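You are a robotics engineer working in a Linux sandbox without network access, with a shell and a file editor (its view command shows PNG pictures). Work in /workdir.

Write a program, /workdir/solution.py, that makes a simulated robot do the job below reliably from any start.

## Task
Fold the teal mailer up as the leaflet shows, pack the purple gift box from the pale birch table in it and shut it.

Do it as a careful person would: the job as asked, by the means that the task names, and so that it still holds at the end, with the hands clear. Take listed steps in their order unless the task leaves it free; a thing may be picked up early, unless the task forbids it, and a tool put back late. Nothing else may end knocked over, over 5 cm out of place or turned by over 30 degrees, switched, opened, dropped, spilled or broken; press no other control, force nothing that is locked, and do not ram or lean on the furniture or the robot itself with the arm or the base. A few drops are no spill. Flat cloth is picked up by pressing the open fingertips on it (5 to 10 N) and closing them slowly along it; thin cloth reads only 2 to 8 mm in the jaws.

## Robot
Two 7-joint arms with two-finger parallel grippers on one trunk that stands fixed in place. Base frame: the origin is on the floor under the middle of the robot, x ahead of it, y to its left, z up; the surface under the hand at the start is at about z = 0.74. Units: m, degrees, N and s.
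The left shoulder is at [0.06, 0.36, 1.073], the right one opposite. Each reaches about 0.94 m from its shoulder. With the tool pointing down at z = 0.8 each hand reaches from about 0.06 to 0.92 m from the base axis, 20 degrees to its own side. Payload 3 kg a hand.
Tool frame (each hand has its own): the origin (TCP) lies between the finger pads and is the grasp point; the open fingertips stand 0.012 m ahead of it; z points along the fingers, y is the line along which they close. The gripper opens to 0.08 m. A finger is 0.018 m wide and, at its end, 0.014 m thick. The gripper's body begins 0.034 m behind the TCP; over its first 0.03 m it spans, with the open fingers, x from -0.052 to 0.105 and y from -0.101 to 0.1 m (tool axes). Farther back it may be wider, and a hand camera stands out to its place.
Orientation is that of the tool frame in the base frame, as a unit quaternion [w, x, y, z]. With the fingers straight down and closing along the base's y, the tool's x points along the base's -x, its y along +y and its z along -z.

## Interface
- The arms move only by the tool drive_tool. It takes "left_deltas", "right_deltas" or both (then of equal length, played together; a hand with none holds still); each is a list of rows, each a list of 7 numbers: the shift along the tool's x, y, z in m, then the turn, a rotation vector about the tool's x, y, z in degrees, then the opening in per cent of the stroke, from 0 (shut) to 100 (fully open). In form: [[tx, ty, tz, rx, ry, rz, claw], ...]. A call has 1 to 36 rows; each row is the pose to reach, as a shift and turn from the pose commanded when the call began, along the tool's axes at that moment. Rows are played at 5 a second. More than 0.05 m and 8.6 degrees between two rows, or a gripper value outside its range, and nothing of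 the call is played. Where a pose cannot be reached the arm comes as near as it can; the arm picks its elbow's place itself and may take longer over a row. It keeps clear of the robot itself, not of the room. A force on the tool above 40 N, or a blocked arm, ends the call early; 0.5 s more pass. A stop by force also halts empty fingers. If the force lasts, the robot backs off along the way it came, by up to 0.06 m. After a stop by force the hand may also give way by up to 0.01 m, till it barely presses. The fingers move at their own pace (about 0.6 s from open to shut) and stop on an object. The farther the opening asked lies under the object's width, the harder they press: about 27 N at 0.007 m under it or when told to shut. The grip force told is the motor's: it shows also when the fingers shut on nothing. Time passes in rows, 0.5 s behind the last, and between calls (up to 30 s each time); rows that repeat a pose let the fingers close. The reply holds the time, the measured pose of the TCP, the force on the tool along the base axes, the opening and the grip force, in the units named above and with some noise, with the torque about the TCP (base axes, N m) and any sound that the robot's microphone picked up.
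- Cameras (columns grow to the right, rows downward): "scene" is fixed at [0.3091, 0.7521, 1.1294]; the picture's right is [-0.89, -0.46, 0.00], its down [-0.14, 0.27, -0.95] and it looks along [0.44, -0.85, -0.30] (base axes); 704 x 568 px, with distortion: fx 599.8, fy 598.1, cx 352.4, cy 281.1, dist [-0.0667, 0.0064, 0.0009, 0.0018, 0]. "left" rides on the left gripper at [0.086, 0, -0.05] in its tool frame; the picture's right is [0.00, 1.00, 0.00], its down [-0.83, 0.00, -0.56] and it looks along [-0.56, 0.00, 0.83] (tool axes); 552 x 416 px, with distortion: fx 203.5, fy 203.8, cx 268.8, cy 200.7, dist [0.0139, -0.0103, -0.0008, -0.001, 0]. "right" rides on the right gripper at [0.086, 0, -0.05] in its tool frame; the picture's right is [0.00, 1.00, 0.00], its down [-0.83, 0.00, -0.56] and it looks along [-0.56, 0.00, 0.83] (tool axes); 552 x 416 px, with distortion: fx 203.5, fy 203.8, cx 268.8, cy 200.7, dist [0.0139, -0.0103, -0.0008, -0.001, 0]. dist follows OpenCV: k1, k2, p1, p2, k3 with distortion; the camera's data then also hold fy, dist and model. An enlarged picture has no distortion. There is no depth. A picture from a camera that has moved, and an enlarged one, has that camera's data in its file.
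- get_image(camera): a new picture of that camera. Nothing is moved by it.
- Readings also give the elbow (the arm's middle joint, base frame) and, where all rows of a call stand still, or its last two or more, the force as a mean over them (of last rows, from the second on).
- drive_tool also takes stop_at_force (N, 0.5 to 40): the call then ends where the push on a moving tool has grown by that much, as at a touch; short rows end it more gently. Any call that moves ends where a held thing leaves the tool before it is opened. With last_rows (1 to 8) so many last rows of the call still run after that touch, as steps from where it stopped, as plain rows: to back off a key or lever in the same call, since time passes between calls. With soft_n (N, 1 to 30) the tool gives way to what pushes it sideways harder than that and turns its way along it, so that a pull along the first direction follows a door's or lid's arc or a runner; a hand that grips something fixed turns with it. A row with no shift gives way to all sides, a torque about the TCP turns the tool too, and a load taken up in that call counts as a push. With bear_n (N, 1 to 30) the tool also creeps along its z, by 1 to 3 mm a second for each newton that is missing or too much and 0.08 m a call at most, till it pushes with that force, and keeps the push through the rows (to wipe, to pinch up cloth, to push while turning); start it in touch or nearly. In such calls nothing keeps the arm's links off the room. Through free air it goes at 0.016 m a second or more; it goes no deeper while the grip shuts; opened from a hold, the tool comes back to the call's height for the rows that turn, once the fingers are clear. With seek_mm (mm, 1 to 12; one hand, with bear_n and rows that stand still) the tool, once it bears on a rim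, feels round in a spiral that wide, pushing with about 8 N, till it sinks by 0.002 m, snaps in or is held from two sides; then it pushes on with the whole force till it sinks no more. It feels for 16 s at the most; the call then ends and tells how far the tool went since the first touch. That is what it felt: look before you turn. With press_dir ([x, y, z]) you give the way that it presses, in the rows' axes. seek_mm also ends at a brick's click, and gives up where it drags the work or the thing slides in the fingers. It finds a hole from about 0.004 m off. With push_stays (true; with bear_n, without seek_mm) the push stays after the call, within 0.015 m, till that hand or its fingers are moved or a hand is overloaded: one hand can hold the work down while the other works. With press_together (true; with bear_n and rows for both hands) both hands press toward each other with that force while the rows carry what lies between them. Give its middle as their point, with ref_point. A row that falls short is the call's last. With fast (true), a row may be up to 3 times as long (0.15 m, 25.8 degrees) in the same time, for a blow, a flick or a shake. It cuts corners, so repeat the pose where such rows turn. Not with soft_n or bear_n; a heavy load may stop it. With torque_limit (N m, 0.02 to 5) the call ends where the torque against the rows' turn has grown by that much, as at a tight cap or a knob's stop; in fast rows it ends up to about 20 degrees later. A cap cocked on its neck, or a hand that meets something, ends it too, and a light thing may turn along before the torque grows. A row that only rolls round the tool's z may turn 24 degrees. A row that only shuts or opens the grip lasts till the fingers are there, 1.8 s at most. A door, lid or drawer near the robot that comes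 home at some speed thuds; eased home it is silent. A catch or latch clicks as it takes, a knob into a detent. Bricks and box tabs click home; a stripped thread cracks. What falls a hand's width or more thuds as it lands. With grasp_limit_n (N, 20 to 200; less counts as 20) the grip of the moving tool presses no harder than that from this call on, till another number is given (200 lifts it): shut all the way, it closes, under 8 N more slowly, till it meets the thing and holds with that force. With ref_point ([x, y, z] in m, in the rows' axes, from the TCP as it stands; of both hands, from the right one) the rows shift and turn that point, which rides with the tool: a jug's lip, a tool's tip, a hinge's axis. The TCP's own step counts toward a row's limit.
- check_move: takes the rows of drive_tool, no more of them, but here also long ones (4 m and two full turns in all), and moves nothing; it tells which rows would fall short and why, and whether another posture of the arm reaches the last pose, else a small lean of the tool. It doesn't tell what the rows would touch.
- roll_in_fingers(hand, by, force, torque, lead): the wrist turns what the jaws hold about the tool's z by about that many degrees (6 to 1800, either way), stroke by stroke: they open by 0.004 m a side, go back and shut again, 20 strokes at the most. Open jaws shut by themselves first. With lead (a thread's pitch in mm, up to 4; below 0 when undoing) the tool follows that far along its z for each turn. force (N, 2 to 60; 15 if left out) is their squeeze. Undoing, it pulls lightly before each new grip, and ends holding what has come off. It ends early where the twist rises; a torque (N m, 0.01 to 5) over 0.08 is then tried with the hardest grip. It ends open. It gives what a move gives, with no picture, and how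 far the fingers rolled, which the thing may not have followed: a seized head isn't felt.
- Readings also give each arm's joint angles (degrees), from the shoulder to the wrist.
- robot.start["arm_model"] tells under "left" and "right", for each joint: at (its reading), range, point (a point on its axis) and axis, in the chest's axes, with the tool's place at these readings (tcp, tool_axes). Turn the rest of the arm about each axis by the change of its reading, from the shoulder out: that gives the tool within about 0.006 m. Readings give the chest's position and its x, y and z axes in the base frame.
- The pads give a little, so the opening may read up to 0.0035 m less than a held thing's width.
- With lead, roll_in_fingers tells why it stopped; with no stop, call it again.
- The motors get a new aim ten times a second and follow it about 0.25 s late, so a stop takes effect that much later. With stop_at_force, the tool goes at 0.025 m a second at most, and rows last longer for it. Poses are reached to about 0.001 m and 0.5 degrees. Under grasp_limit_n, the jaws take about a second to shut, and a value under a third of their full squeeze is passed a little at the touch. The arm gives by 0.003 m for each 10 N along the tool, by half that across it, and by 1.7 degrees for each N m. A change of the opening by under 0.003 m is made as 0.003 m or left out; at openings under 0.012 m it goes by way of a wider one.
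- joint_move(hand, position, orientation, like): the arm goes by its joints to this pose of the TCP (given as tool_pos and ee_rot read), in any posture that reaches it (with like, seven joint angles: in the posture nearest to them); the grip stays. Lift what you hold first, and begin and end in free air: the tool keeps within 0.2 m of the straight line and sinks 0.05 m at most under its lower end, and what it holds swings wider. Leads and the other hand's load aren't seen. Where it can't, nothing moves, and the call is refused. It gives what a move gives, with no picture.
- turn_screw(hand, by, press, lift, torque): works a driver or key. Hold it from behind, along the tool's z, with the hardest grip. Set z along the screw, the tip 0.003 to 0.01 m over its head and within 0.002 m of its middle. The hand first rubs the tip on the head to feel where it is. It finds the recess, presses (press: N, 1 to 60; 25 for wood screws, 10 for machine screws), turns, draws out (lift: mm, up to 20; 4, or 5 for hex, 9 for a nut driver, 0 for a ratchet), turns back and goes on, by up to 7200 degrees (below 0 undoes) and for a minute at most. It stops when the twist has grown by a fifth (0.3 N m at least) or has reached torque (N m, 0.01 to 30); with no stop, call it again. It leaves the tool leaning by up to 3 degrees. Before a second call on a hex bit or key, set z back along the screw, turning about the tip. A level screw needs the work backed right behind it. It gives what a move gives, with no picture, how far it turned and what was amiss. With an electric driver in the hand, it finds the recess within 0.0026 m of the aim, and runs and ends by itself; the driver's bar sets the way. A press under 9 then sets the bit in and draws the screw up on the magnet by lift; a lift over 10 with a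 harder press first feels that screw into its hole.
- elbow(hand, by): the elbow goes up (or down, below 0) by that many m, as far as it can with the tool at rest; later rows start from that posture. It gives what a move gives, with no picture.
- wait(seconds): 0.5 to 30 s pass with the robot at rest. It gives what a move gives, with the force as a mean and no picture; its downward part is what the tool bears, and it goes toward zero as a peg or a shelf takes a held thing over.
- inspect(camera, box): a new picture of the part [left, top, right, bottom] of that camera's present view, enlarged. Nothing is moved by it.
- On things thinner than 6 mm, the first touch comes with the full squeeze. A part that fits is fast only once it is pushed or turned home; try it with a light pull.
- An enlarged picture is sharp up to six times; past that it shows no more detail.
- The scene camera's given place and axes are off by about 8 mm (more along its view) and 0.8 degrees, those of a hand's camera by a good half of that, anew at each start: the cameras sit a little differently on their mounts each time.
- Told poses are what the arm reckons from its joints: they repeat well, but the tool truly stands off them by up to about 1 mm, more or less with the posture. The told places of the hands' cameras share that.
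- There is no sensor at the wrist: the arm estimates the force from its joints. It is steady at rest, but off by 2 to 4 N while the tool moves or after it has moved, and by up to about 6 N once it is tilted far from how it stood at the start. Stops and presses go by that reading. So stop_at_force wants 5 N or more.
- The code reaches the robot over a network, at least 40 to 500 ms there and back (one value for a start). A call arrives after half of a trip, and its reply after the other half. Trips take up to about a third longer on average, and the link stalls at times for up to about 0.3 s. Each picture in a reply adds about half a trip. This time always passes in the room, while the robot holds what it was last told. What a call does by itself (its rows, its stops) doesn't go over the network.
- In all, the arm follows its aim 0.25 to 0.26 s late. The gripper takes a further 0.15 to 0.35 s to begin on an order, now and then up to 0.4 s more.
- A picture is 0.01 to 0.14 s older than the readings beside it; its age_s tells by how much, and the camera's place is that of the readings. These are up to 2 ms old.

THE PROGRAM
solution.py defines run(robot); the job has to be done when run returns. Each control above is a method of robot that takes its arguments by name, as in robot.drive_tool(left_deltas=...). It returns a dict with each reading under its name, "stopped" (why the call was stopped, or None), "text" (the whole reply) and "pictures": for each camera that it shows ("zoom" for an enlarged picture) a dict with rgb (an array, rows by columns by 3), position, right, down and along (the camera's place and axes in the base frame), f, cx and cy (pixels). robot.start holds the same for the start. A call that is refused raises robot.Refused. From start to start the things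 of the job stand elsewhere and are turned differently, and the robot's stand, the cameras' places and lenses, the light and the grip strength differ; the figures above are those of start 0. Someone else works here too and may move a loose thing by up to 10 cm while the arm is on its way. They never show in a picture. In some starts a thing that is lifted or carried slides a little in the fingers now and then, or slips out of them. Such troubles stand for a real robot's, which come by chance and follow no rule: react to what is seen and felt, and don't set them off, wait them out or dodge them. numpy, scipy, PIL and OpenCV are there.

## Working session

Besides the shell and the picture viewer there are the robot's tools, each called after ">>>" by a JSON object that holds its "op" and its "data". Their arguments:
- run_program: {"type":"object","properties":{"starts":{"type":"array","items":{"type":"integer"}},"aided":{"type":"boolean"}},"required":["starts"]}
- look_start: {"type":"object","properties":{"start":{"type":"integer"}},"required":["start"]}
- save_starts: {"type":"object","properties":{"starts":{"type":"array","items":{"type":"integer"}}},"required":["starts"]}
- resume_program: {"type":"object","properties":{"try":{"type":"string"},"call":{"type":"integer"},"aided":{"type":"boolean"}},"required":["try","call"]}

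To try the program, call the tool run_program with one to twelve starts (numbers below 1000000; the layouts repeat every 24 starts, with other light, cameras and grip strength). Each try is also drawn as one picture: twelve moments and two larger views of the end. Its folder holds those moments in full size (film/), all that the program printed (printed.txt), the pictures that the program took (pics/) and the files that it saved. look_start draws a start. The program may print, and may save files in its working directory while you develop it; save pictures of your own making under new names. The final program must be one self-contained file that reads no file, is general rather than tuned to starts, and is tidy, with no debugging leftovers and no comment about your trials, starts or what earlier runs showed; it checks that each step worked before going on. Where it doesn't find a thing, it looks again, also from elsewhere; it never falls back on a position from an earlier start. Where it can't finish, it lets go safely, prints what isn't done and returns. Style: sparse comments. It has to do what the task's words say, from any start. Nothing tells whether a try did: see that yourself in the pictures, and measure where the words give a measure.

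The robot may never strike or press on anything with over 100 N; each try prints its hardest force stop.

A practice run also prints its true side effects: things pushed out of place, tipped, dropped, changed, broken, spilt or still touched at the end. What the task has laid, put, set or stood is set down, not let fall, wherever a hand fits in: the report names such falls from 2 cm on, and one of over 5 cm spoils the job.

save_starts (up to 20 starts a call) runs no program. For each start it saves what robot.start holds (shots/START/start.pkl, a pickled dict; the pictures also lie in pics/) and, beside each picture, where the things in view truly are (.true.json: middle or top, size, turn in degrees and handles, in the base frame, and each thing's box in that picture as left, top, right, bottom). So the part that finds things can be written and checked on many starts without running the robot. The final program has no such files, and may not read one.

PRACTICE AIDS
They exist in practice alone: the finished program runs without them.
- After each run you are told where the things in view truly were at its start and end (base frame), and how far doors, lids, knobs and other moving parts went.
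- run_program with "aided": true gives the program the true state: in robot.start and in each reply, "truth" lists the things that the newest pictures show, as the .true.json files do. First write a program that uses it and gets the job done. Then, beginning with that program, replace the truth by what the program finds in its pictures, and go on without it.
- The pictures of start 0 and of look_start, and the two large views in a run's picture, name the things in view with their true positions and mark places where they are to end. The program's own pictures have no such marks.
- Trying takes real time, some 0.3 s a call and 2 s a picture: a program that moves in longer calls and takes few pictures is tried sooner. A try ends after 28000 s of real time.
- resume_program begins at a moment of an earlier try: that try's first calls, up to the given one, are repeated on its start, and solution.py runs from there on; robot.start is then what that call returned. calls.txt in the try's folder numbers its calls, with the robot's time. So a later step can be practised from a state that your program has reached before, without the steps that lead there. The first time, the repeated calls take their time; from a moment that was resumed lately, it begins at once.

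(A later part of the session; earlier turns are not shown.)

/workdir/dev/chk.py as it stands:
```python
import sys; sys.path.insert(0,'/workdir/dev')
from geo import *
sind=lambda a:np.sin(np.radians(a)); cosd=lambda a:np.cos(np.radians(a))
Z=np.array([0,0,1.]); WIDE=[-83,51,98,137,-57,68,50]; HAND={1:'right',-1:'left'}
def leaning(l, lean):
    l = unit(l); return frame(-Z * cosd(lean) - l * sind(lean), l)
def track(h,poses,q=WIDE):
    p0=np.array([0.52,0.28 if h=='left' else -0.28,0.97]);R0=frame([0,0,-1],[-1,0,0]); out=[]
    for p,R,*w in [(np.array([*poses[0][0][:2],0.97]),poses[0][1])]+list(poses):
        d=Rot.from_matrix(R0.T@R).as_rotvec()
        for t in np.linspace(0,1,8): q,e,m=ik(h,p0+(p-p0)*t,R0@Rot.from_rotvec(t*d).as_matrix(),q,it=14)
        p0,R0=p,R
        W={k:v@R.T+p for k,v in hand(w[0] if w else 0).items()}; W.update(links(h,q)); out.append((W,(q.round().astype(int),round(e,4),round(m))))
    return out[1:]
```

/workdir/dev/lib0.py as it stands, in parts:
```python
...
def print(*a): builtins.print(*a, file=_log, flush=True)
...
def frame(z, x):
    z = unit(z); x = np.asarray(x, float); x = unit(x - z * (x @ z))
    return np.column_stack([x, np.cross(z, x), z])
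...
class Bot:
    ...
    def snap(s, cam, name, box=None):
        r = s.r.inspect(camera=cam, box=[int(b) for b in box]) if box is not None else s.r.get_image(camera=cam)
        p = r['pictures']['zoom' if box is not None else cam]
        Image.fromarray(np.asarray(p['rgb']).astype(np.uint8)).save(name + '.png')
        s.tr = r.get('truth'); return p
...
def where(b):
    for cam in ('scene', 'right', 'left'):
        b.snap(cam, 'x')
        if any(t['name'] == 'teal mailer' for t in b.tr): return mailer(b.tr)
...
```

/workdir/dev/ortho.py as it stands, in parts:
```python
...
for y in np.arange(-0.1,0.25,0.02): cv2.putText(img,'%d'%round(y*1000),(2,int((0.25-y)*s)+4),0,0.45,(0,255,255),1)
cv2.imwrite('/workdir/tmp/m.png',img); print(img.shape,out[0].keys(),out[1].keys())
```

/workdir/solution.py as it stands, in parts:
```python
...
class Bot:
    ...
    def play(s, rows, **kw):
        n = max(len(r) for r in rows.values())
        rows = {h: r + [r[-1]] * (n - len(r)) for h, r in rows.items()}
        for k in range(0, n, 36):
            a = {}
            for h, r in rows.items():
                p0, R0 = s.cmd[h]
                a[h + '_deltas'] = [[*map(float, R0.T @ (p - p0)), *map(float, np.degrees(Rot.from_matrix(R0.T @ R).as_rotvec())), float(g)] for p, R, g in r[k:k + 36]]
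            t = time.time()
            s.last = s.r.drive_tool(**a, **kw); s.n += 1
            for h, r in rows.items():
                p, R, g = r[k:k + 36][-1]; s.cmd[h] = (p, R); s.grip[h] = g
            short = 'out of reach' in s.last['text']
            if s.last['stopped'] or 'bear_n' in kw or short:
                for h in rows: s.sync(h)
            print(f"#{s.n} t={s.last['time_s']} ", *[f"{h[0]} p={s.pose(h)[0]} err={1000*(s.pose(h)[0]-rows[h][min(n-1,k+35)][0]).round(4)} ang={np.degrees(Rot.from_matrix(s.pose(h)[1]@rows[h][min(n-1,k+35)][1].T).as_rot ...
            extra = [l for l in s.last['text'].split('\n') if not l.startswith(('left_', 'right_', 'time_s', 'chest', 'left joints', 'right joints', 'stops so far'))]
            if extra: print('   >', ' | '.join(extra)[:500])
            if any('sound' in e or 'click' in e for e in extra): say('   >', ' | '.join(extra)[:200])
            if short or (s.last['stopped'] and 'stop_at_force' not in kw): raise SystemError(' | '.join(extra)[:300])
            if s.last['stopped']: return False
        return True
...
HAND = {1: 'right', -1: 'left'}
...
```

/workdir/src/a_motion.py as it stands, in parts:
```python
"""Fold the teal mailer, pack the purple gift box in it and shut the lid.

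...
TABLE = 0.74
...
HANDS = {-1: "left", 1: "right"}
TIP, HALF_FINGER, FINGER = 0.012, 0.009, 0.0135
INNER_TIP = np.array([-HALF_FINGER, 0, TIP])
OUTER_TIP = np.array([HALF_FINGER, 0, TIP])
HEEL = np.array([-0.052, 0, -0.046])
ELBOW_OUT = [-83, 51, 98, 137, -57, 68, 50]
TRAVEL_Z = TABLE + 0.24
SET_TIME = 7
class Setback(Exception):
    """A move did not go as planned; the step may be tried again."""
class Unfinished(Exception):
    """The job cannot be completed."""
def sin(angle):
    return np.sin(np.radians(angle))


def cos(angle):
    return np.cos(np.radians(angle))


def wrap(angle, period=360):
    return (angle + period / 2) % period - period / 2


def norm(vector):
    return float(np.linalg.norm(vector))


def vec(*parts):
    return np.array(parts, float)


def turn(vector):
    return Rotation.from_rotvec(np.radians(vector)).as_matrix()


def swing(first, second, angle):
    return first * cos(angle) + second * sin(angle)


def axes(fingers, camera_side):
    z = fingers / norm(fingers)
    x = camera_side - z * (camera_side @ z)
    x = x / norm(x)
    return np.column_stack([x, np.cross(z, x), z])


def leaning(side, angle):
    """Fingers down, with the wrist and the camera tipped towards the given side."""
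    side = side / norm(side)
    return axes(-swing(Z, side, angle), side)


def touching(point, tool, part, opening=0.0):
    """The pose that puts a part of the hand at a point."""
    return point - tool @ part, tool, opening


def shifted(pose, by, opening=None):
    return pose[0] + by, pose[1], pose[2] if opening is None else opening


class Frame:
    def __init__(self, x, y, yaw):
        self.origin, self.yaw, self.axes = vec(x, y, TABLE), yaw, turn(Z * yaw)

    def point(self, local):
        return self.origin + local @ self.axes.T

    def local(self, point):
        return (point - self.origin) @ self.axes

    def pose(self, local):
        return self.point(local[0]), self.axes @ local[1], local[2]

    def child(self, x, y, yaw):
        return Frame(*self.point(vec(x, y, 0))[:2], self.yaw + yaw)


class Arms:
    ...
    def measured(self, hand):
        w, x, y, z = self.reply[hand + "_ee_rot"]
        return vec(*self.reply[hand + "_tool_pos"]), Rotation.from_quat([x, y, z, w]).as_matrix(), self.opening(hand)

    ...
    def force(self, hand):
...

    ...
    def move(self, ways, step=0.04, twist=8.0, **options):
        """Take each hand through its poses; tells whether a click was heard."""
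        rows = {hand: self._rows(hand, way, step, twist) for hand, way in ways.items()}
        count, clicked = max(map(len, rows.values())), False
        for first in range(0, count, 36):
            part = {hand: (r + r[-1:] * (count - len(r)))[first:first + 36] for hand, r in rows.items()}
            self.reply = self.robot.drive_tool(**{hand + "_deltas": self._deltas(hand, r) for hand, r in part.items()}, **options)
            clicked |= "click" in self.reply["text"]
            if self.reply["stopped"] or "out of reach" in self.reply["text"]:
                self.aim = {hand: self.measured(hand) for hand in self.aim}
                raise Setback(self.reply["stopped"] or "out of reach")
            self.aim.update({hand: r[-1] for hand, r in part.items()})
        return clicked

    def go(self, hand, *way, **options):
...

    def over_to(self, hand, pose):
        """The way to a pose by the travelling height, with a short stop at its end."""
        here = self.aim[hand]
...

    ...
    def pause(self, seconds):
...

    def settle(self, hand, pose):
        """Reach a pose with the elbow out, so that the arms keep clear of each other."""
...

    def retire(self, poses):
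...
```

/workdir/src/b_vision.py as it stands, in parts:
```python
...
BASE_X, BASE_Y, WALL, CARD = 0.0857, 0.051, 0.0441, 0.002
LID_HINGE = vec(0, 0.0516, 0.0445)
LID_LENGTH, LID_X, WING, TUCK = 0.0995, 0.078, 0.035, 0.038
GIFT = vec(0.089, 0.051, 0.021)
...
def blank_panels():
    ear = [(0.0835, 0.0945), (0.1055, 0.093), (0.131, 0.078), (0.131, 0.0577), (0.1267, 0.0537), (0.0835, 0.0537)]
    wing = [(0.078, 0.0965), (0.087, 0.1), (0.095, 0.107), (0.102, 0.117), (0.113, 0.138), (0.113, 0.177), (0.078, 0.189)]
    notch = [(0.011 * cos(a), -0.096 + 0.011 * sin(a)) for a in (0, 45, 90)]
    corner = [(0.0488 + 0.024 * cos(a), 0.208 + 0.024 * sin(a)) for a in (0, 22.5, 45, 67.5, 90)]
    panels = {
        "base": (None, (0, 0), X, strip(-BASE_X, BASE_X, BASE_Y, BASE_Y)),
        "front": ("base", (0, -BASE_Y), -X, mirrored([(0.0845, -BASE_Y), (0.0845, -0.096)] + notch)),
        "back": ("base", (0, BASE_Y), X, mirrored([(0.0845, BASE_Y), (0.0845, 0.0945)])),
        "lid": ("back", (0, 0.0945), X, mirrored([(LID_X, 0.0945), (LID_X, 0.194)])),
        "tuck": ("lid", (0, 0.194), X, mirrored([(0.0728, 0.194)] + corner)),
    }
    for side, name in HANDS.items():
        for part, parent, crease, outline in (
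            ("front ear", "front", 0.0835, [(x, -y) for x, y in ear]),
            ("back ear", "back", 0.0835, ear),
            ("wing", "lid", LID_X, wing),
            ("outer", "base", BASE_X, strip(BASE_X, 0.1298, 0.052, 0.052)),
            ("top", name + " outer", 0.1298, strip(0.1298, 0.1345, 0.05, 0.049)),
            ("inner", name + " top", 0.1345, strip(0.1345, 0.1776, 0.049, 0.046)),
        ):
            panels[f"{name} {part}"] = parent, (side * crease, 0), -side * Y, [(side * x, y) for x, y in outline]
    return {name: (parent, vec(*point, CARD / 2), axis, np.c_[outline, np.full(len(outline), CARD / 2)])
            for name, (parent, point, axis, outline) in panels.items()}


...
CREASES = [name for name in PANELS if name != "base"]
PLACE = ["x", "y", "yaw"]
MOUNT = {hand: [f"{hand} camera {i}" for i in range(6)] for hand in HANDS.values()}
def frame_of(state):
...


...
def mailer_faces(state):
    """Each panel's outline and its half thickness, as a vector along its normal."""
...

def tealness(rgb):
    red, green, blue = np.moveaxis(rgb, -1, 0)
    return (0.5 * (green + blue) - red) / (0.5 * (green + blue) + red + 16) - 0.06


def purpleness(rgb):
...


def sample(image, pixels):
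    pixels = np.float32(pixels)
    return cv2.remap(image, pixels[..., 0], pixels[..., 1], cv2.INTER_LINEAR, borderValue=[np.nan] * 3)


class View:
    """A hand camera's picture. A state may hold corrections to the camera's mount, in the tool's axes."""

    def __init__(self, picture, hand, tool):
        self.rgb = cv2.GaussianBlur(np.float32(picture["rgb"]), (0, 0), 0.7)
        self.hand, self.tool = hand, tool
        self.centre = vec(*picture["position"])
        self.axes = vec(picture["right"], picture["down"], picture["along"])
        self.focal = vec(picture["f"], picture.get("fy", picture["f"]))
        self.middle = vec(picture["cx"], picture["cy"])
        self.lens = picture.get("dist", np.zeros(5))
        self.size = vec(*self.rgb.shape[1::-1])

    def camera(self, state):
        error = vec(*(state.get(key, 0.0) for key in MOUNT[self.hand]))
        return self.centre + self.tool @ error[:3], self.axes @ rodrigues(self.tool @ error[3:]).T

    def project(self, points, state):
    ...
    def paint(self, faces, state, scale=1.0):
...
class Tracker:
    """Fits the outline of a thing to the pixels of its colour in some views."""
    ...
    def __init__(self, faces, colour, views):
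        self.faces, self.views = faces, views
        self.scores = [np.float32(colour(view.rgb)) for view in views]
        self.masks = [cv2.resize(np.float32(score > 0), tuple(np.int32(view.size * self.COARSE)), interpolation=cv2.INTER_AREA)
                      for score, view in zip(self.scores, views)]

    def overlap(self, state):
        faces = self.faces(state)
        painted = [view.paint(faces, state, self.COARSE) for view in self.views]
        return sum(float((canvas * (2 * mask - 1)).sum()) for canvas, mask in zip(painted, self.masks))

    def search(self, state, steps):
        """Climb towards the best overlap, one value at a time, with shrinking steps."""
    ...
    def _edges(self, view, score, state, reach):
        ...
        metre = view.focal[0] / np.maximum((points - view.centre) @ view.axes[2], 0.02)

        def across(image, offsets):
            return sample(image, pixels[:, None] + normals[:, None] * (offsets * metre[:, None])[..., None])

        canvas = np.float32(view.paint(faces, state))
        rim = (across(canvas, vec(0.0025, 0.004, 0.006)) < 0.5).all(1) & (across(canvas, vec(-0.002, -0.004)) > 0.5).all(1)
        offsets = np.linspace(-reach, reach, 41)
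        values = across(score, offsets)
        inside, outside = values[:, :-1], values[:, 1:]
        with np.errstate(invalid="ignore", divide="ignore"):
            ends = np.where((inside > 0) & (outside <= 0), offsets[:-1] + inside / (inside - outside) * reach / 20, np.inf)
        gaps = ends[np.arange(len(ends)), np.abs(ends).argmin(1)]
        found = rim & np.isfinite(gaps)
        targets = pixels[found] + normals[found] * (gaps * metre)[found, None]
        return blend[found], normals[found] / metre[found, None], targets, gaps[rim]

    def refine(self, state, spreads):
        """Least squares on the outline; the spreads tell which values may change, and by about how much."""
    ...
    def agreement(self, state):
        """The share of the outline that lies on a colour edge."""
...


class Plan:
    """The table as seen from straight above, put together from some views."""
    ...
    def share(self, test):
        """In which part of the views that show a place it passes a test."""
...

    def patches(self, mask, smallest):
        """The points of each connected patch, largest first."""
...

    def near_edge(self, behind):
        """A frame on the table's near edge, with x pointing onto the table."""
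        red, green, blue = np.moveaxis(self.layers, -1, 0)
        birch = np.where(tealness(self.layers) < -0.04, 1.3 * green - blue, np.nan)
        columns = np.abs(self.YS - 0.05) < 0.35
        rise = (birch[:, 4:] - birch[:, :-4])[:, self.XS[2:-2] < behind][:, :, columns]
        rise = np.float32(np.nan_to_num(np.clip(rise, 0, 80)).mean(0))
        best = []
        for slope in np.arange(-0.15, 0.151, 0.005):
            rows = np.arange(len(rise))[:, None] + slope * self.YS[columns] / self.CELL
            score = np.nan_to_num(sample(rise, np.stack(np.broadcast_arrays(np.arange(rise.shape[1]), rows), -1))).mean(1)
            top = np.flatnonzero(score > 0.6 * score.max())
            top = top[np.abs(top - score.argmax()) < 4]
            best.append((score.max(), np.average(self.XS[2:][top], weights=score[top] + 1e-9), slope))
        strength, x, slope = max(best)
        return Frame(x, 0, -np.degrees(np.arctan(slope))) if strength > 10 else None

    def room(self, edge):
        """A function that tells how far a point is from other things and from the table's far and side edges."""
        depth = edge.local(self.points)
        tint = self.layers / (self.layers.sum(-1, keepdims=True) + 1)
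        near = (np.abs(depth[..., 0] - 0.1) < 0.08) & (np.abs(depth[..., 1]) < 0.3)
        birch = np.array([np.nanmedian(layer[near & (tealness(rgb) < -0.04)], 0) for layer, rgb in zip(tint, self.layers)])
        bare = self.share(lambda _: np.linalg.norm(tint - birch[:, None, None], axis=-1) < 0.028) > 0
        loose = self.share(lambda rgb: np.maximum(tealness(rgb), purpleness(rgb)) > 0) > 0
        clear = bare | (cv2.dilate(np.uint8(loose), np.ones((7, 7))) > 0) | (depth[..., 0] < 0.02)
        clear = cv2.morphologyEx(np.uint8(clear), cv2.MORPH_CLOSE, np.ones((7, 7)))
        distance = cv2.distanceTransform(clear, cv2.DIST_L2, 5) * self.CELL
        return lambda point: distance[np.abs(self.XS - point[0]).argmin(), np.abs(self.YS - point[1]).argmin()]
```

```bash
cd /workdir; cat > dev/t_survey.py <<'E'
import sys, json, pickle, time
exec(open('/workdir/src/a_motion.py').read() + '\n' + open('/workdir/src/b_vision.py').read())
from PIL import Image
ims=[]
for s in map(int, sys.argv[1:]):
    st = pickle.load(open(f'/workdir/shots/{s}/start.pkl','rb')); th={}
    for cam in ('scene','left','right'):
        for t in json.load(open(f'/workdir/shots/{s}/pics/000_{cam}.true.json'))['things']:
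            if t['name']=='teal mailer': th['m']=vec(*t['centre'][:2],t['yaw'])
            if t['name']=='gift box': th['y' if t['yaw'] in (3,5) else 'G']=vec(*t['centre'][:2],t['yaw'])
    class R: start=st
    arms=Arms(R); t0=time.time()
    views=[View(st['pictures'][h],h,arms.aim[h][1]) for h in HANDS.values()]
    plan=Plan(views,{}); state=dict.fromkeys(CREASES,0.0)
    patch=plan.patches(plan.share(lambda rgb: tealness(rgb)>0)>0.4,0.01)[0]
    tr=Tracker(mailer_faces,tealness,views); mid=patch.mean(0)
    gs=[{**state,**dict(zip(PLACE,(*(mid-turn(Z*a)@vec(0,0.05,0))[:2],a)))} for a in range(0,360,10)]
    g=tr.search(max(gs,key=tr.overlap),{'x':0.01,'y':0.01,'yaw':4}); g=tr.refine(g,{'x':0.02,'y':0.02,'yaw':8})
    e=vec(*(g[k] for k in PLACE))-th['m']
    edge=plan.near_edge(patch[:,0].mean())
    pp=plan.patches(plan.share(lambda rgb: purpleness(rgb)>0)>0.4,0.0015)
    out=''
    if pp:
        tg=Tracker(gift_faces,purpleness,views); m=pp[0].mean(0)
        q=tg.search(max([dict(x=m[0],y=m[1],yaw=a) for a in range(0,180,15)],key=tg.overlap),{'x':0.006,'y':0.006,'yaw':8}); q=tg.refine(q,{'x':0.02,'y':0.02,'yaw':15})
        eg=vec(*(q[k] for k in PLACE))-th['G']; out=f'gift n={len(pp)} {1000*eg[0]:.0f} {1000*eg[1]:.0f} {wrap(eg[2],180):.0f} ag {tg.agreement(q):.2f}'
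    print(s,f'blank {1000*e[0]:.0f} {1000*e[1]:.0f} {wrap(e[2]):.1f} ag {tr.agreement(g):.2f}', 'edge', edge and f'{1000*(edge.origin[0]-th["y"][0]+0.21):.0f} {edge.yaw:.1f}', out, f'{time.time()-t0:.1f}s')
    if edge:
        room=plan.room(edge); D=room.__closure__[[c.cell_contents.__class__ for c in room.__closure__].index(np.ndarray)].cell_contents
        im=np.nan_to_num(np.nanmean(plan.layers,0)).astype(np.uint8); im[D==0]=im[D==0]//2+[120,0,0]
        ims.append(cv2.resize(im[::-1,::-1],None,fx=0.6,fy=0.6,interpolation=cv2.INTER_AREA))
ims=ims[:12]; ims+= [0*ims[0]]*(-len(ims)%3)
Image.fromarray(np.vstack([np.hstack(ims[i:i+3]) for i in range(0,len(ims),3)])).save('/workdir/tmp/m.png')
E
python3 -W ignore dev/t_survey.py $(seq 0 23)
```

```text
0 blank 4 2 -0.3 ag 0.53 edge 0 -0.3 gift n=1 1 -0 1 ag 0.37 0.9s
1 blank -9 3 -0.3 ag 0.27 edge -2 0.6 gift n=1 -5 -4 0 ag 0.33 0.9s
2 blank 0 -6 -0.1 ag 0.53 edge -4 -0.6 gift n=1 -2 -8 -3 ag 0.22 0.7s
3 blank -9 -5 -0.3 ag 0.54 edge -5 -0.0 gift n=1 -5 -3 -0 ag 0.27 0.6s
4 blank -4 -2 0.4 ag 0.58 edge None gift n=1 -3 -4 -0 ag 0.40 0.9s
5 blank 1 -1 -1.0 ag 0.40 edge 5 -0.0 gift n=1 -8 2 -1 ag 0.40 0.7s
6 blank -3 -4 0.4 ag 0.46 edge -5 -0.0 gift n=1 -1 0 -2 ag 0.30 0.7s
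7 blank -2 2 -0.2 ag 0.53 edge -2 -0.0 gift n=1 -4 3 1 ag 0.43 0.9s
8 blank 0 3 2.5 ag 0.23 edge -1 0.6 gift n=1 2 -2 -23 ag 0.18 0.9s
9 blank 1 -1 0.0 ag 0.57 edge 1 0.3 gift n=1 11 -0 -0 ag 0.30 0.8s
10 blank -1 6 0.1 ag 0.51 edge 3 0.3 gift n=1 11 10 0 ag 0.14 0.7s
11 blank 4 -3 -0.4 ag 0.44 edge 1 -0.3 gift n=1 1 -6 -1 ag 0.31 0.9s
12 blank 1 -2 -0.0 ag 0.61 edge -5 -0.0 gift n=1 -1 -4 -1 ag 0.39 0.7s
13 blank -2 0 0.9 ag 0.59 edge -1 0.3 gift n=1 -3 4 1 ag 0.44 0.6s
14 blank 3 -1 -0.3 ag 0.66 edge -3 -0.9 gift n=1 -2 -7 3 ag 0.40 0.6s
15 blank -4 1 0.0 ag 0.52 edge -3 0.3 gift n=1 2 3 -3 ag 0.44 0.7s
16 blank -1 4 -0.5 ag 0.41 edge -3 -0.0 gift n=1 9 -6 1 ag 0.25 0.6s
17 blank -3 -4 0.4 ag 0.57 edge -4 0.3 gift n=1 -6 -8 -3 ag 0.41 0.6s
18 blank -3 -4 0.1 ag 0.45 edge -1 -0.0 gift n=1 10 -3 -0 ag 0.24 0.6s
19 blank -1 -0 -0.6 ag 0.53 edge -3 -0.0 gift n=1 0 3 1 ag 0.36 0.6s
20 blank -1 -4 -0.3 ag 0.29 edge 2 -0.9 gift n=1 -0 2 -1 ag 0.37 0.6s
21 blank -1 -2 -0.3 ag 0.63 edge -1 -0.0 gift n=1 2 7 18 ag 0.16 0.6s
22 blank -6 -2 0.3 ag 0.35 edge -3 -0.0 gift n=1 -1 0 5 ag 0.25 0.6s
23 blank -2 5 0.7 ag 0.54 edge -3 -0.3 gift n=1 -3 1 -2 ag 0.38 0.6s
```

View /workdir/tmp/m.png

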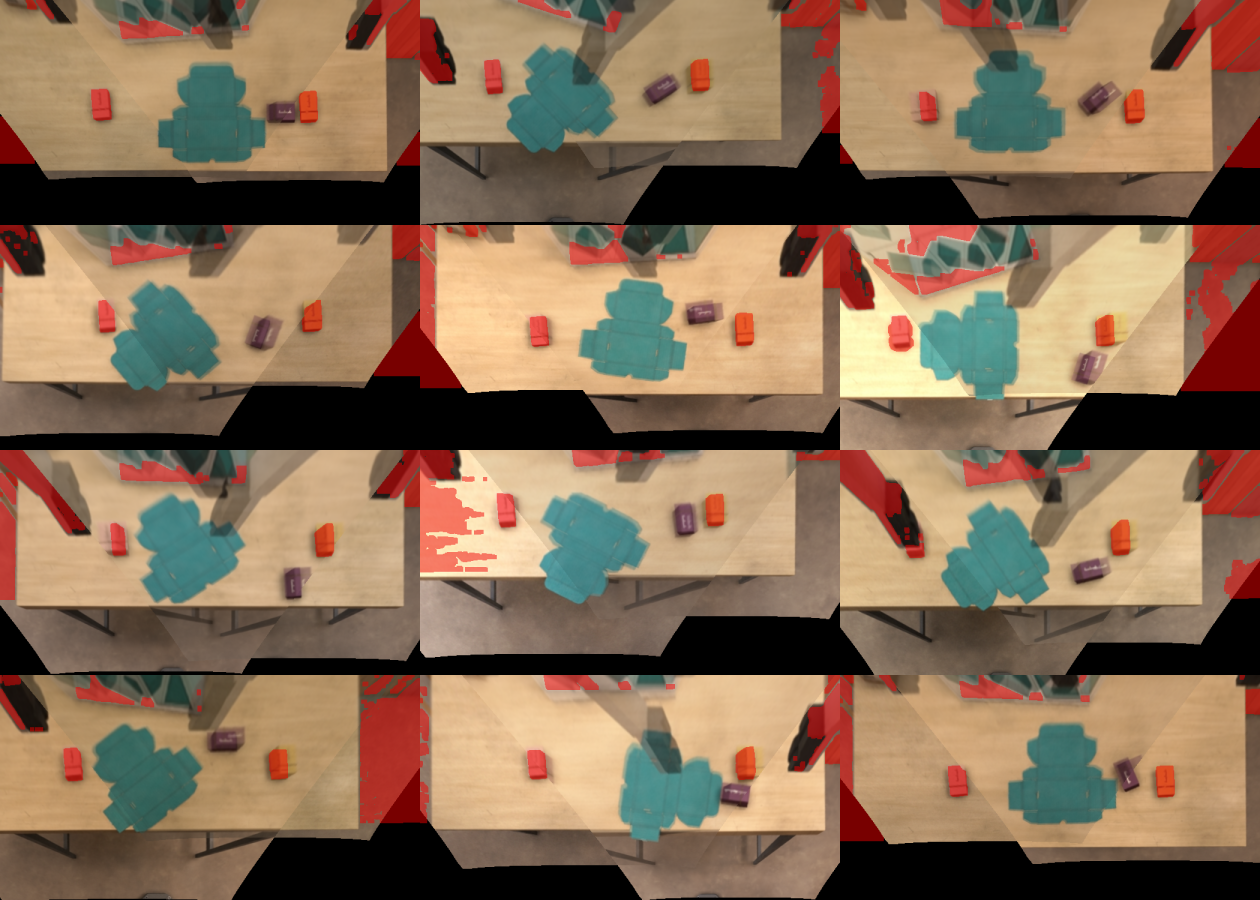

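```bash
cd /workdir; python3 - <<'E'
from PIL import Image
import numpy as np
ims=[np.array(Image.open(f'shots/{s}/pics/000_{c}.png').convert('RGB')) for s in (4,8) for c in ('left','right')]
Image.fromarray(np.vstack([np.hstack(ims[:2]),np.hstack(ims[2:])])).save('tmp/m.png')
E
```

```text
(no output)
```

View /workdir/tmp/m.png

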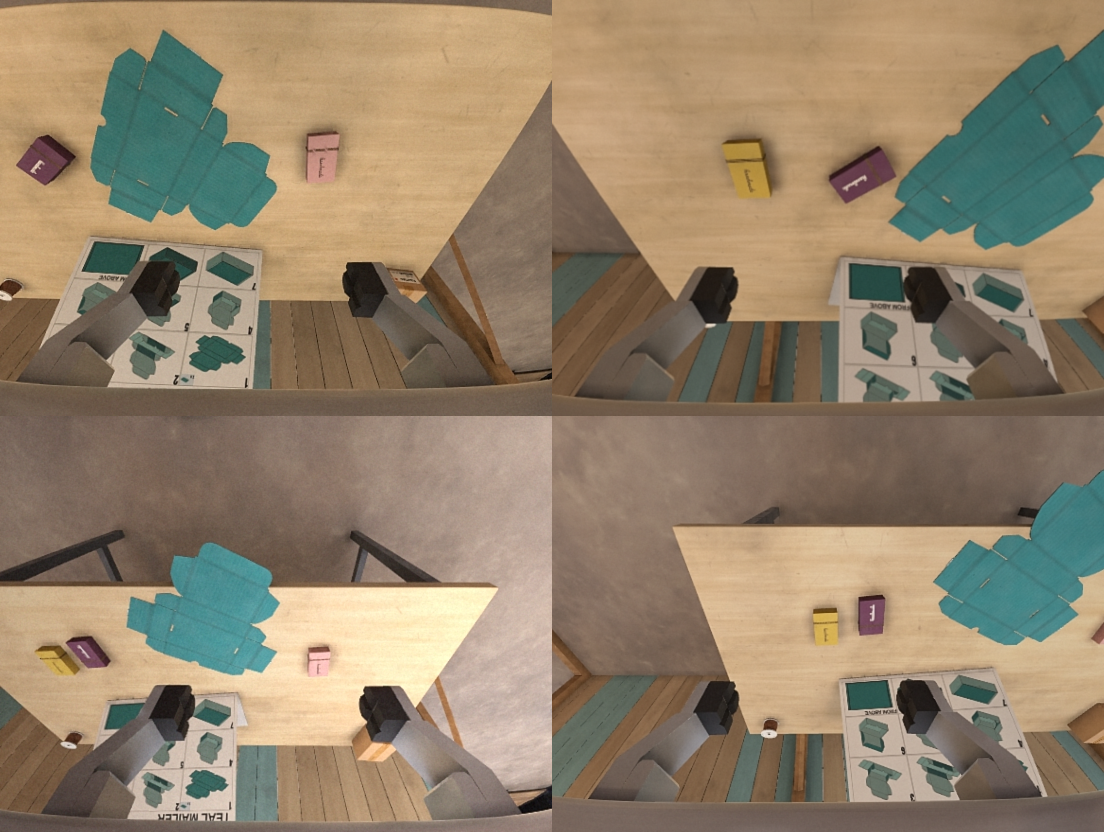

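```bash
cd /workdir; python3 - <<'E'
p='src/b_vision.py'; s=open(p).read()
s=s.replace('''    def __init__(self, picture, hand, tool):
        self.rgb = cv2.GaussianBlur(np.float32(picture["rgb"]), (0, 0), 0.7)
        self.hand, self.tool = hand, tool
''','''    def __init__(self, picture, hand, pose):
        self.rgb = cv2.GaussianBlur(np.float32(picture["rgb"]), (0, 0), 0.7)
        self.hand, self.tcp, self.tool = hand, pose[0], pose[1]
''')
s=s.replace('''        self.size = vec(*self.rgb.shape[1::-1])

''','''        self.size = vec(*self.rgb.shape[1::-1])
        for part in hand_parts(pose[2]):
            hidden = cv2.convexHull(np.int32(self.project(self.tcp + part @ self.tool.T, {})))
            cv2.fillConvexPoly(self.rgb, hidden, [np.nan] * 3)

''')
s=s.replace('''def tealness(rgb):''','''def hand_parts(opening):
    """Corner points of the fingers and of the gripper's body, in the tool frame."""
    sections = ((0.012, -0.002, 0.017, 0.014), (0.014, -0.002, 0.03, -0.025), (0.014, 0, 0.05, -0.04))
    finger = vec(*[(x * half, opening / 2 + y, z) for half, *ys, z in sections for x in (-1, 1) for y in ys])
    return finger, finger * vec(1, -1, 1), vec(*[(x, y, z) for x, z in ((-0.02, -0.03), (0.02, -0.06)) for y in (-0.2, 0.2)])


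def tealness(rgb):''')
s=s.replace('''        self.masks = [cv2.resize(np.float32(score > 0), tuple(np.int32(view.size * self.COARSE)), interpolation=cv2.INTER_AREA)
                      for score, view in zip(self.scores, views)]
''','''        self.signs = [cv2.resize(np.nan_to_num(np.sign(score)), tuple(np.int32(view.size * self.COARSE)), interpolation=cv2.INTER_AREA)
                      for score, view in zip(self.scores, views)]
''')
s=s.replace('''        painted = [view.paint(faces, state, self.COARSE) for view in self.views]
        return sum(float((canvas * (2 * mask - 1)).sum()) for canvas, mask in zip(painted, self.masks))
''','''        return sum(float((view.paint(faces, state, self.COARSE) * signs).sum()) for view, signs in zip(self.views, self.signs))
''')
s=s.replace('''        values = across(score, offsets)
''','''        values = across(score, offsets)
        rim &= np.isfinite(values).all(1)
''')
s=s.replace('''def sample(image, pixels):''','''def birchness(rgb):
    return np.where(tealness(rgb) < -0.04, 1.3 * rgb[..., 1] - rgb[..., 2], np.nan)


def sample(image, pixels):''')
s=s.replace('''        red, green, blue = np.moveaxis(self.layers, -1, 0)
        birch = np.where(tealness(self.layers) < -0.04, 1.3 * green - blue, np.nan)
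''','''        birch = birchness(self.layers)
''')
a=s.index('        depth = edge.local(self.points)'); b=s.index('        clear = cv2.morphologyEx')
s=s[:a]+'''        depth, along, _ = np.moveaxis(edge.local(self.points), -1, 0)
        near = (np.abs(depth - 0.1) < 0.08) & (np.abs(along) < 0.3)
        clear = cv2.dilate(np.uint8(self.share(lambda rgb: np.fmax(tealness(rgb), purpleness(rgb)) > 0) > 0), np.ones((7, 7))) > 0
        clear |= depth < 0.02
        for rgb in self.layers:
            birch, tint = birchness(rgb), rgb / (rgb.sum(-1, keepdims=True) + 1)
            usual = near & np.isfinite(birch)
            alike = np.linalg.norm(tint - np.median(tint[usual], 0), axis=-1) < 0.035
            clear |= alike & (birch > 0.62 * np.median(birch[usual])) | (rgb[..., 1] > 235) & (rgb[..., 2] > 160)
'''+s[b:]
open(p,'w').write(s)
p='dev/t_survey.py'; s=open(p).read(); s=s.replace("arms.aim[h][1])","arms.aim[h])"); open(p,'w').write(s)
E
python3 -W ignore dev/t_survey.py 1 2 3 5 6 7 8 10 15 18 19 22
```

```text
1 blank -9 3 -0.0 ag 0.28 edge -2 0.6 gift n=1 -5 -4 0 ag 0.33 1.3s
2 blank 0 -6 -0.1 ag 0.56 edge -4 -0.6 gift n=1 -2 -8 -3 ag 0.22 1.0s
3 blank -9 -5 -0.3 ag 0.53 edge -5 -0.0 gift n=1 -5 -3 -0 ag 0.27 0.8s
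5 blank 1 -1 -1.0 ag 0.42 edge 5 -0.0 gift n=1 -8 2 -1 ag 0.40 1.0s
6 blank -3 -4 0.5 ag 0.48 edge -5 -0.0 gift n=1 -1 0 -2 ag 0.30 0.7s
7 blank -2 2 -0.3 ag 0.55 edge -2 -0.0 gift n=1 -4 3 1 ag 0.43 0.9s
8 blank 0 3 2.5 ag 0.24 edge -1 0.6 gift n=1 2 -2 -23 ag 0.18 0.8s
10 blank -1 6 0.1 ag 0.51 edge 3 0.3 gift n=1 11 3 29 ag 0.10 0.8s
15 blank -4 1 0.0 ag 0.52 edge -3 0.3 gift n=1 2 3 -3 ag 0.44 1.2s
18 blank -3 -4 0.1 ag 0.49 edge -1 -0.0 gift n=1 10 -3 -0 ag 0.24 0.9s
19 blank -1 0 -0.6 ag 0.56 edge -3 -0.0 gift n=1 0 3 1 ag 0.36 1.0s
22 blank -6 -2 0.2 ag 0.35 edge -3 -0.0 gift n=1 -1 0 5 ag 0.25 1.1s
```

View /workdir/tmp/m.png

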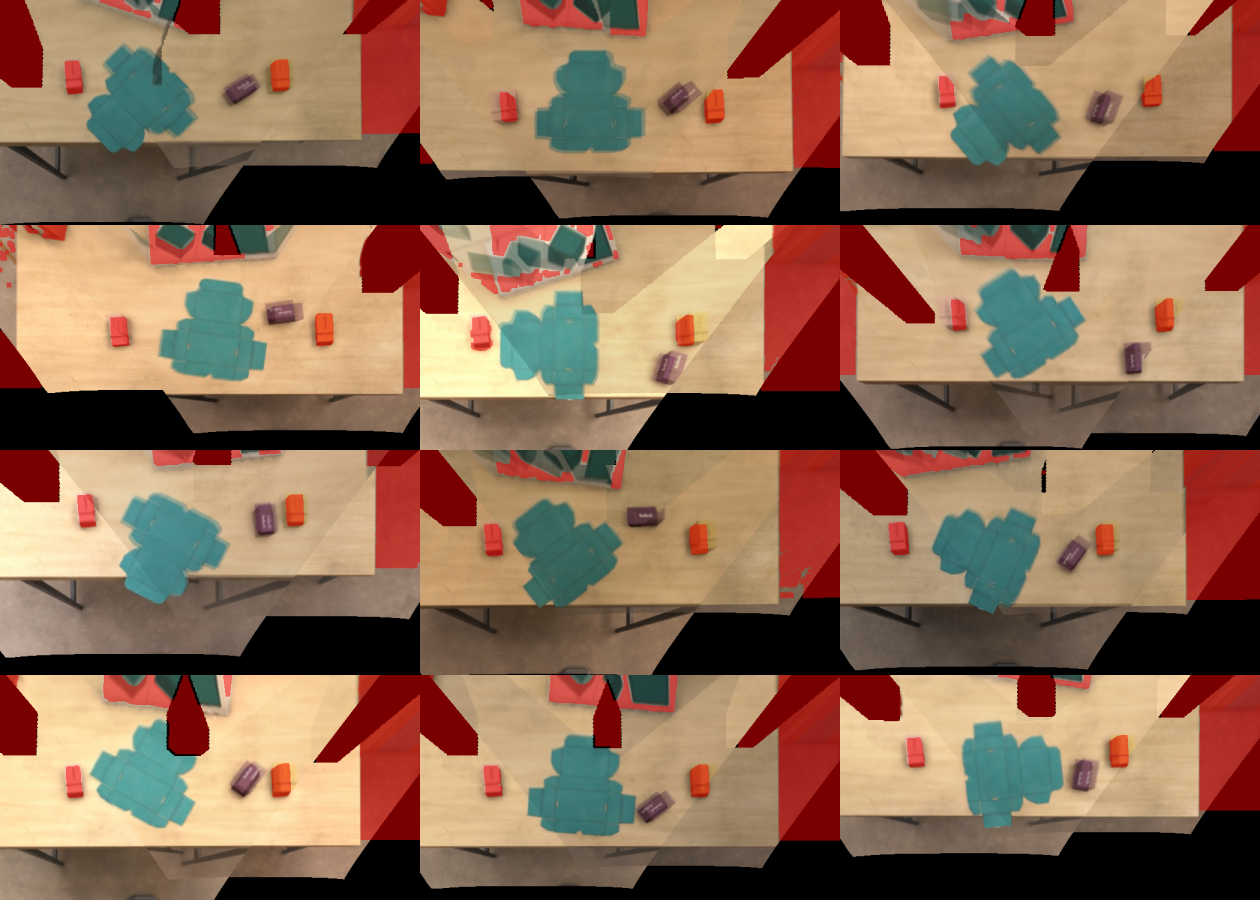

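```bash
cd /workdir; python3 - <<'E'
p='src/a_motion.py'; s=open(p).read()
s=s.replace('''                self.aim = {hand: self.measured(hand) for hand in self.aim}
                raise''','''                for hand in ways:
                    self.aim[hand] = shifted(self.measured(hand), 0, 0.0 if self.reply[hand + "_finger_force"] > 8 else None)
                    self.posture.pop(hand, None)
                raise''')
s=s.replace('''ELBOW_OUT =''','''SHOULDERS = {"left": np.array([0.06, 0.36, 1.073]), "right": np.array([0.06, -0.36, 1.073])}
ELBOW_OUT =''')
s=s.replace('''class Frame:''','''def within_reach(hand, pose):
    fingers = pose[1][:, 2]
    wrist = pose[0] - fingers * 0.21 - SHOULDERS[hand]
    return np.hypot(wrist @ fingers, norm(np.cross(wrist, fingers)) - 0.088) < 0.7


class Frame:''')
open(p,'w').write(s)
E
cat > src/c_job.py <<'E'
# Hand poses, in the mailer's frame.
def on_card(x, y, tool, opening=0.0):
    return touching(vec(x, y, CARD), tool, OUTER_TIP, opening)


def on_side_wall(side, x, y, z, tool, opening=0.0):
    return touching(vec(side * x, y, z), tool, Z * TIP, opening)


def behind(hinge, out, angle, radius, tool, part=INNER_TIP):
    """A part of the hand against the underside of a flap that is raised by an angle."""
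    return touching(hinge + swing(out, Z, angle) * radius + swing(out, Z, angle - 90) * CARD / 2, tool, part)


def lifting(hinge, out, angle, length, lean):
    """The finger's flank lifts a flap by its edge, until the fingertip can take over."""
    tool = leaning(out, lean)
    if angle + lean > 90:
        return behind(hinge, out, angle, length - 0.008, tool)
    return touching(hinge + swing(out, Z, angle) * length + tool[:, 2] * 0.008, tool, INNER_TIP)


def behind_ear(side, end, wall, angle, height, gap=0.0):
    out, back = X * side, Y * end
    inward = swing(back, Z, wall + 90)
    point = (out * 0.0835 + back * BASE_Y + Z * CARD / 2 + swing(back, Z, wall) * height
             + swing(out, inward, angle) * 0.036 + swing(out, inward, angle - 90) * (CARD / 2 + gap))
    heading = np.clip(angle - 25, -10, 85 if end > 0 else 65)
    tool = leaning(swing(out, -back, heading), 22)
    return touching(point, tool, INNER_TIP + Y * FINGER * np.sign(tool[:, 1] @ swing(out, -back, heading + 90)))


def astride(side, x, z, lean, opening):
    return vec(side * x, -0.005, z), axes(swing(X * side, Z, 270 - lean), -Y), opening


def rolling(side, wall, roll, lean, radius=0.036):
    """The inner finger of an open hand on the side flap, whose end is rolled over the outer wall."""
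    opening, flap = 0.03, wall + roll
    steps = ((wall, WALL), (wall + roll / 2, 0.0047), (flap, radius), (flap - 90, CARD / 2), (270 - lean, -TIP),
             (-lean, opening / 2 + (FINGER if flap + lean <= 180 else 0)))
    x, _, z = vec(BASE_X, 0, CARD / 2) + sum(swing(X, Z, angle) * length for angle, length in steps)
    return astride(side, x, z, lean, opening)


def lid_way(angle):
    """The direction of a lid that is tipped from upright towards the front."""
    return swing(Z, -Y, angle)


def behind_lid(point, lean, opening):
    """The tip of the rear finger's pad at a point."""
    return touching(point + lid_way(lean + 90) * opening / 2, axes(-lid_way(lean), X), Z * TIP, opening)


class LidFlap:
    """A wing or the tuck flap, folded between the jaws: the rear finger pushes it over onto the lid."""

    def __init__(self, hand, hinge, out, inward, length, tool):
        self.hand, self.hinge, self.out, self.inward, self.length, self.tool = hand, hinge, out, inward, length, tool

    def jaws(self, along, pad, opening=0.034):
        return touching(self.hinge + self.out * along + self.inward * (pad - opening / 2), self.tool, OUTER_TIP, opening)

    def flattening(self):
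        poses = []
        for angle in np.linspace(95, 150, 10):
            radius = self.length - np.interp(angle, [90, 150], [0.011, 0.008])
            pad = radius * sin(angle) + CARD / 2
            poses.append(self.jaws(radius * cos(angle), pad, pad + np.interp(angle, [100, 140], [0.0095, 0.002])))
        return poses + [self.jaws(0.006 - self.length, CARD, 0)] * 6

    def leaving(self):
        shut = self.flattening()[-1]
        return [shifted(shut, self.inward * inward + self.out * out, opening)
                for inward, out, opening in ((0.015, 0, 0.04), (0.02, 0.02, 0.048), (0.02, 0.06, 0.048))]


def wing_flap(side, lid):
    out, up = X * side, lid_way(lid)
    return LidFlap(HANDS[side], LID_HINGE + out * LID_X + up * 0.047, out, lid_way(lid + 90), WING, axes(-swing(up, out, 66), -out))


def tuck_flap():
    return LidFlap("right", LID_HINGE + Z * LID_LENGTH - X * 0.015, Z, -Y, TUCK, axes(-swing(Z, X, 15), X))


BLANK_MIDDLE = vec(0, 0.05, 0)
DRAG_SPOTS = [vec(side * x, y, CARD) for side in HANDS for x, y in (
    (0.155, 0), (0.11, 0), (0.105, 0.072), (0.105, -0.072), (0.045, -0.07), (0.08, 0.155), (0.035, 0.205), (0.04, 0.1), (0.02, 0.03))]
DRAG_TOOLS = {hand: leaning(-Y * side, 8.5) for side, hand in HANDS.items()}


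class Job:
    def __init__(self, robot):
        self.robot, self.arms = robot, Arms(robot)
        self.start_views = {hand: View(robot.start["pictures"][hand], hand, self.arms.aim[hand]) for hand in HANDS.values()}
        self.state = dict.fromkeys(CREASES, 0.0)
        self.gift = self.station = self.parking = None

    @property
    def box(self):
        return frame_of(self.state)

    @property
    def lid(self):
        return self.state["back"] + self.state["lid"] - 90

    @property
    def viewpoints(self):
        return {hand: self.station.pose((vec(0.04, -side * 0.28, 0.25), axes(-Z, swing(-X, -Y * side, 35)), 0.08))
                for side, hand in HANDS.items()}

    # Looking

    def view(self, hand, points=None):
        """A picture from a hand's camera, enlarged on some points if there are any."""
        pose, start = self.arms.measured(hand), self.start_views[hand]
        if points is None:
            return View(self.robot.get_image(camera=hand)["pictures"][hand], hand, pose)
        pixels = start.project(start.tcp + (points - pose[0]) @ pose[1] @ start.tool.T, self.state)
        size = start.size * min(1, ((np.ptp(pixels, axis=0) + 36) / start.size).max())
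        corner = np.clip((pixels.min(0) + pixels.max(0) - size) / 2, 0, start.size - size)
        box = [int(value) for value in (*corner, *(corner + size))]
        return View(self.robot.inspect(camera=hand, box=box)["pictures"]["zoom"], hand, pose)

    def views(self, points=None):
        return [self.view(hand, points) for hand in HANDS.values()]

    def outline(self):
        return np.vstack([corners for corners, _ in mailer_faces(self.state)])

    def find(self, views, faces, colour, area, state):
        """Search the table for a thing by its colour and outline; None if it is not there."""
        plan, tracker = Plan(views, state), Tracker(faces, colour, views)
        middle = Frame(0, 0, 0).local(np.vstack([corners for corners, _ in faces({**state, "x": 0, "y": 0, "yaw": 0})]).mean(0))
        guesses = [{**state, **dict(zip(PLACE, (*(patch.mean(0) - turn(Z * yaw) @ middle)[:2], yaw)))}
                   for patch in plan.patches(plan.share(lambda rgb: colour(rgb) > 0) > 0.4, area)[:2] for yaw in range(0, 360, 10)]
        if not guesses:
            return None
        found = [tracker.search(guess, {"x": 0.01, "y": 0.01, "yaw": 5}) for guess in sorted(guesses, key=tracker.overlap)[-3:]]
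        return tracker.refine(max(found, key=tracker.overlap), {"x": 0.02, "y": 0.02, "yaw": 10})

    def survey(self):
        """Find the blank, the gift and the table's edge, and choose where to work."""
        views = []
        for ahead, aside in ((0.52, 0.26), (0.6, 0.34), (0.44, 0.2)):
            for side, hand in HANDS.items():
                self.arms.settle(hand, (vec(ahead, 0.04 - side * aside, TABLE + 0.29), axes(-Z, -X), 0.08))
            views += self.views()
            plan, blank = Plan(views, self.state), self.find(views, mailer_faces, tealness, 0.015, self.state)
            self.gift = self.find(views, gift_faces, purpleness, 0.0015, {})
            edge = blank and plan.near_edge(frame_of(blank).point(BLANK_MIDDLE)[0])
            if edge and self.gift:
                break
        else:
            raise Unfinished("the mailer, the gift box or the table's edge was not found")
        self.state, room = blank, plan.room(edge)
        self.station = max((edge.child(0, y, 0) for y in np.arange(0, 0.17, 0.01)),
                           key=lambda frame: min(room(frame.point(vec(0.1, 0.05, 0))), 0.21))
        self.parking = max((self.station.child(0.075, y, -90) for y in np.arange(-0.38, -0.3, 0.01)),
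                           key=lambda frame: min(room(frame.origin), 0.08))

    def calibrate(self):
        """Learn how the cameras sit on the hands from several views of the flat blank, then measure the edge again."""
        views = []
        for side, hand in HANDS.items():
            for yaw in (0, 75, 115):
                towards = swing(-X, -Y * side, yaw)
                spot = self.box.point(BLANK_MIDDLE) + towards * 0.08 - Y * side * 0.08 + Z * 0.25
                self.arms.go(hand, (spot, axes(-Z, towards), 0.08))
                views.append(self.view(hand, self.outline()))
            self.arms.retire(self.viewpoints)
        mounts = {key: spread for keys in MOUNT.values() for key, spread in zip(keys, [0.005] * 3 + [0.7] * 3)}
        tracker = Tracker(mailer_faces, tealness, views + self.views(self.outline()))
        self.state = tracker.refine(self.state, {"x": 0.01, "y": 0.01, "yaw": 2, **mounts})
        edge = Plan(self.views(), self.state).near_edge(self.station.origin[0] + 0.03)
        if edge:
            self.station = edge.child(0, edge.local(self.station.origin)[1], 0)

    def look(self, **expected):
        """Measure the mailer again; the creases named are searched for about the angles given."""
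        self.arms.retire(self.viewpoints)
        self.state.update(expected)
        tracker = Tracker(mailer_faces, tealness, self.views(self.outline()))
        state = tracker.search(self.state, {"x": 0.006, "y": 0.006, "yaw": 3, **dict.fromkeys(expected, 12)})
        self.state = tracker.refine(state, {"x": 0.01, "y": 0.01, "yaw": 3, **dict.fromkeys(expected, 15)})

    def look_for_gift(self, hands):
        self.gift = self.find([self.view(hand) for hand in hands], gift_faces, purpleness, 0.0015, {**self.state, "lift": 0.0})

    # Common moves

    def play(self, hand, poses, **options):
        return self.arms.go(hand, *map(self.box.pose, poses), **options)

    def reach(self, hand, pose):
        self.arms.go(hand, *self.arms.over_to(hand, self.box.pose(pose)))

    def hold(self, hand, pose, depth):
        self.reach(hand, shifted(pose, Z * 0.005))
        self.play(hand, [shifted(pose, -Z * depth)], step=0.002)
        if self.arms.force(hand)[2] < 3:
            raise Setback("the holding hand met nothing")

    def hold_base(self, side, x, y):
        self.hold(HANDS[side], on_card(side * x - 0.0, y - HALF_FINGER, axes(-Z, -Y), 0.0176), 0.004)

    def back_off(self):
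        for hand in HANDS.values():
            for _ in range(2):
                point, tool, opening = self.arms.aim[hand]
                try:
                    if point[2] < TRAVEL_Z - 0.02:
                        if self.arms.reply[hand + "_finger_force"] > 8 and self.arms.opening(hand) > 0.001:
                            opening = min(0.08, self.arms.opening(hand) + 0.012)
                            self.arms.grip(hand, opening)
                        self.arms.go(hand, (point - tool[:, 2] * 0.05, tool, opening), step=0.01)
                    break
                except Setback:
                    continue

    def achieve(self, what, step, done, tries=3):
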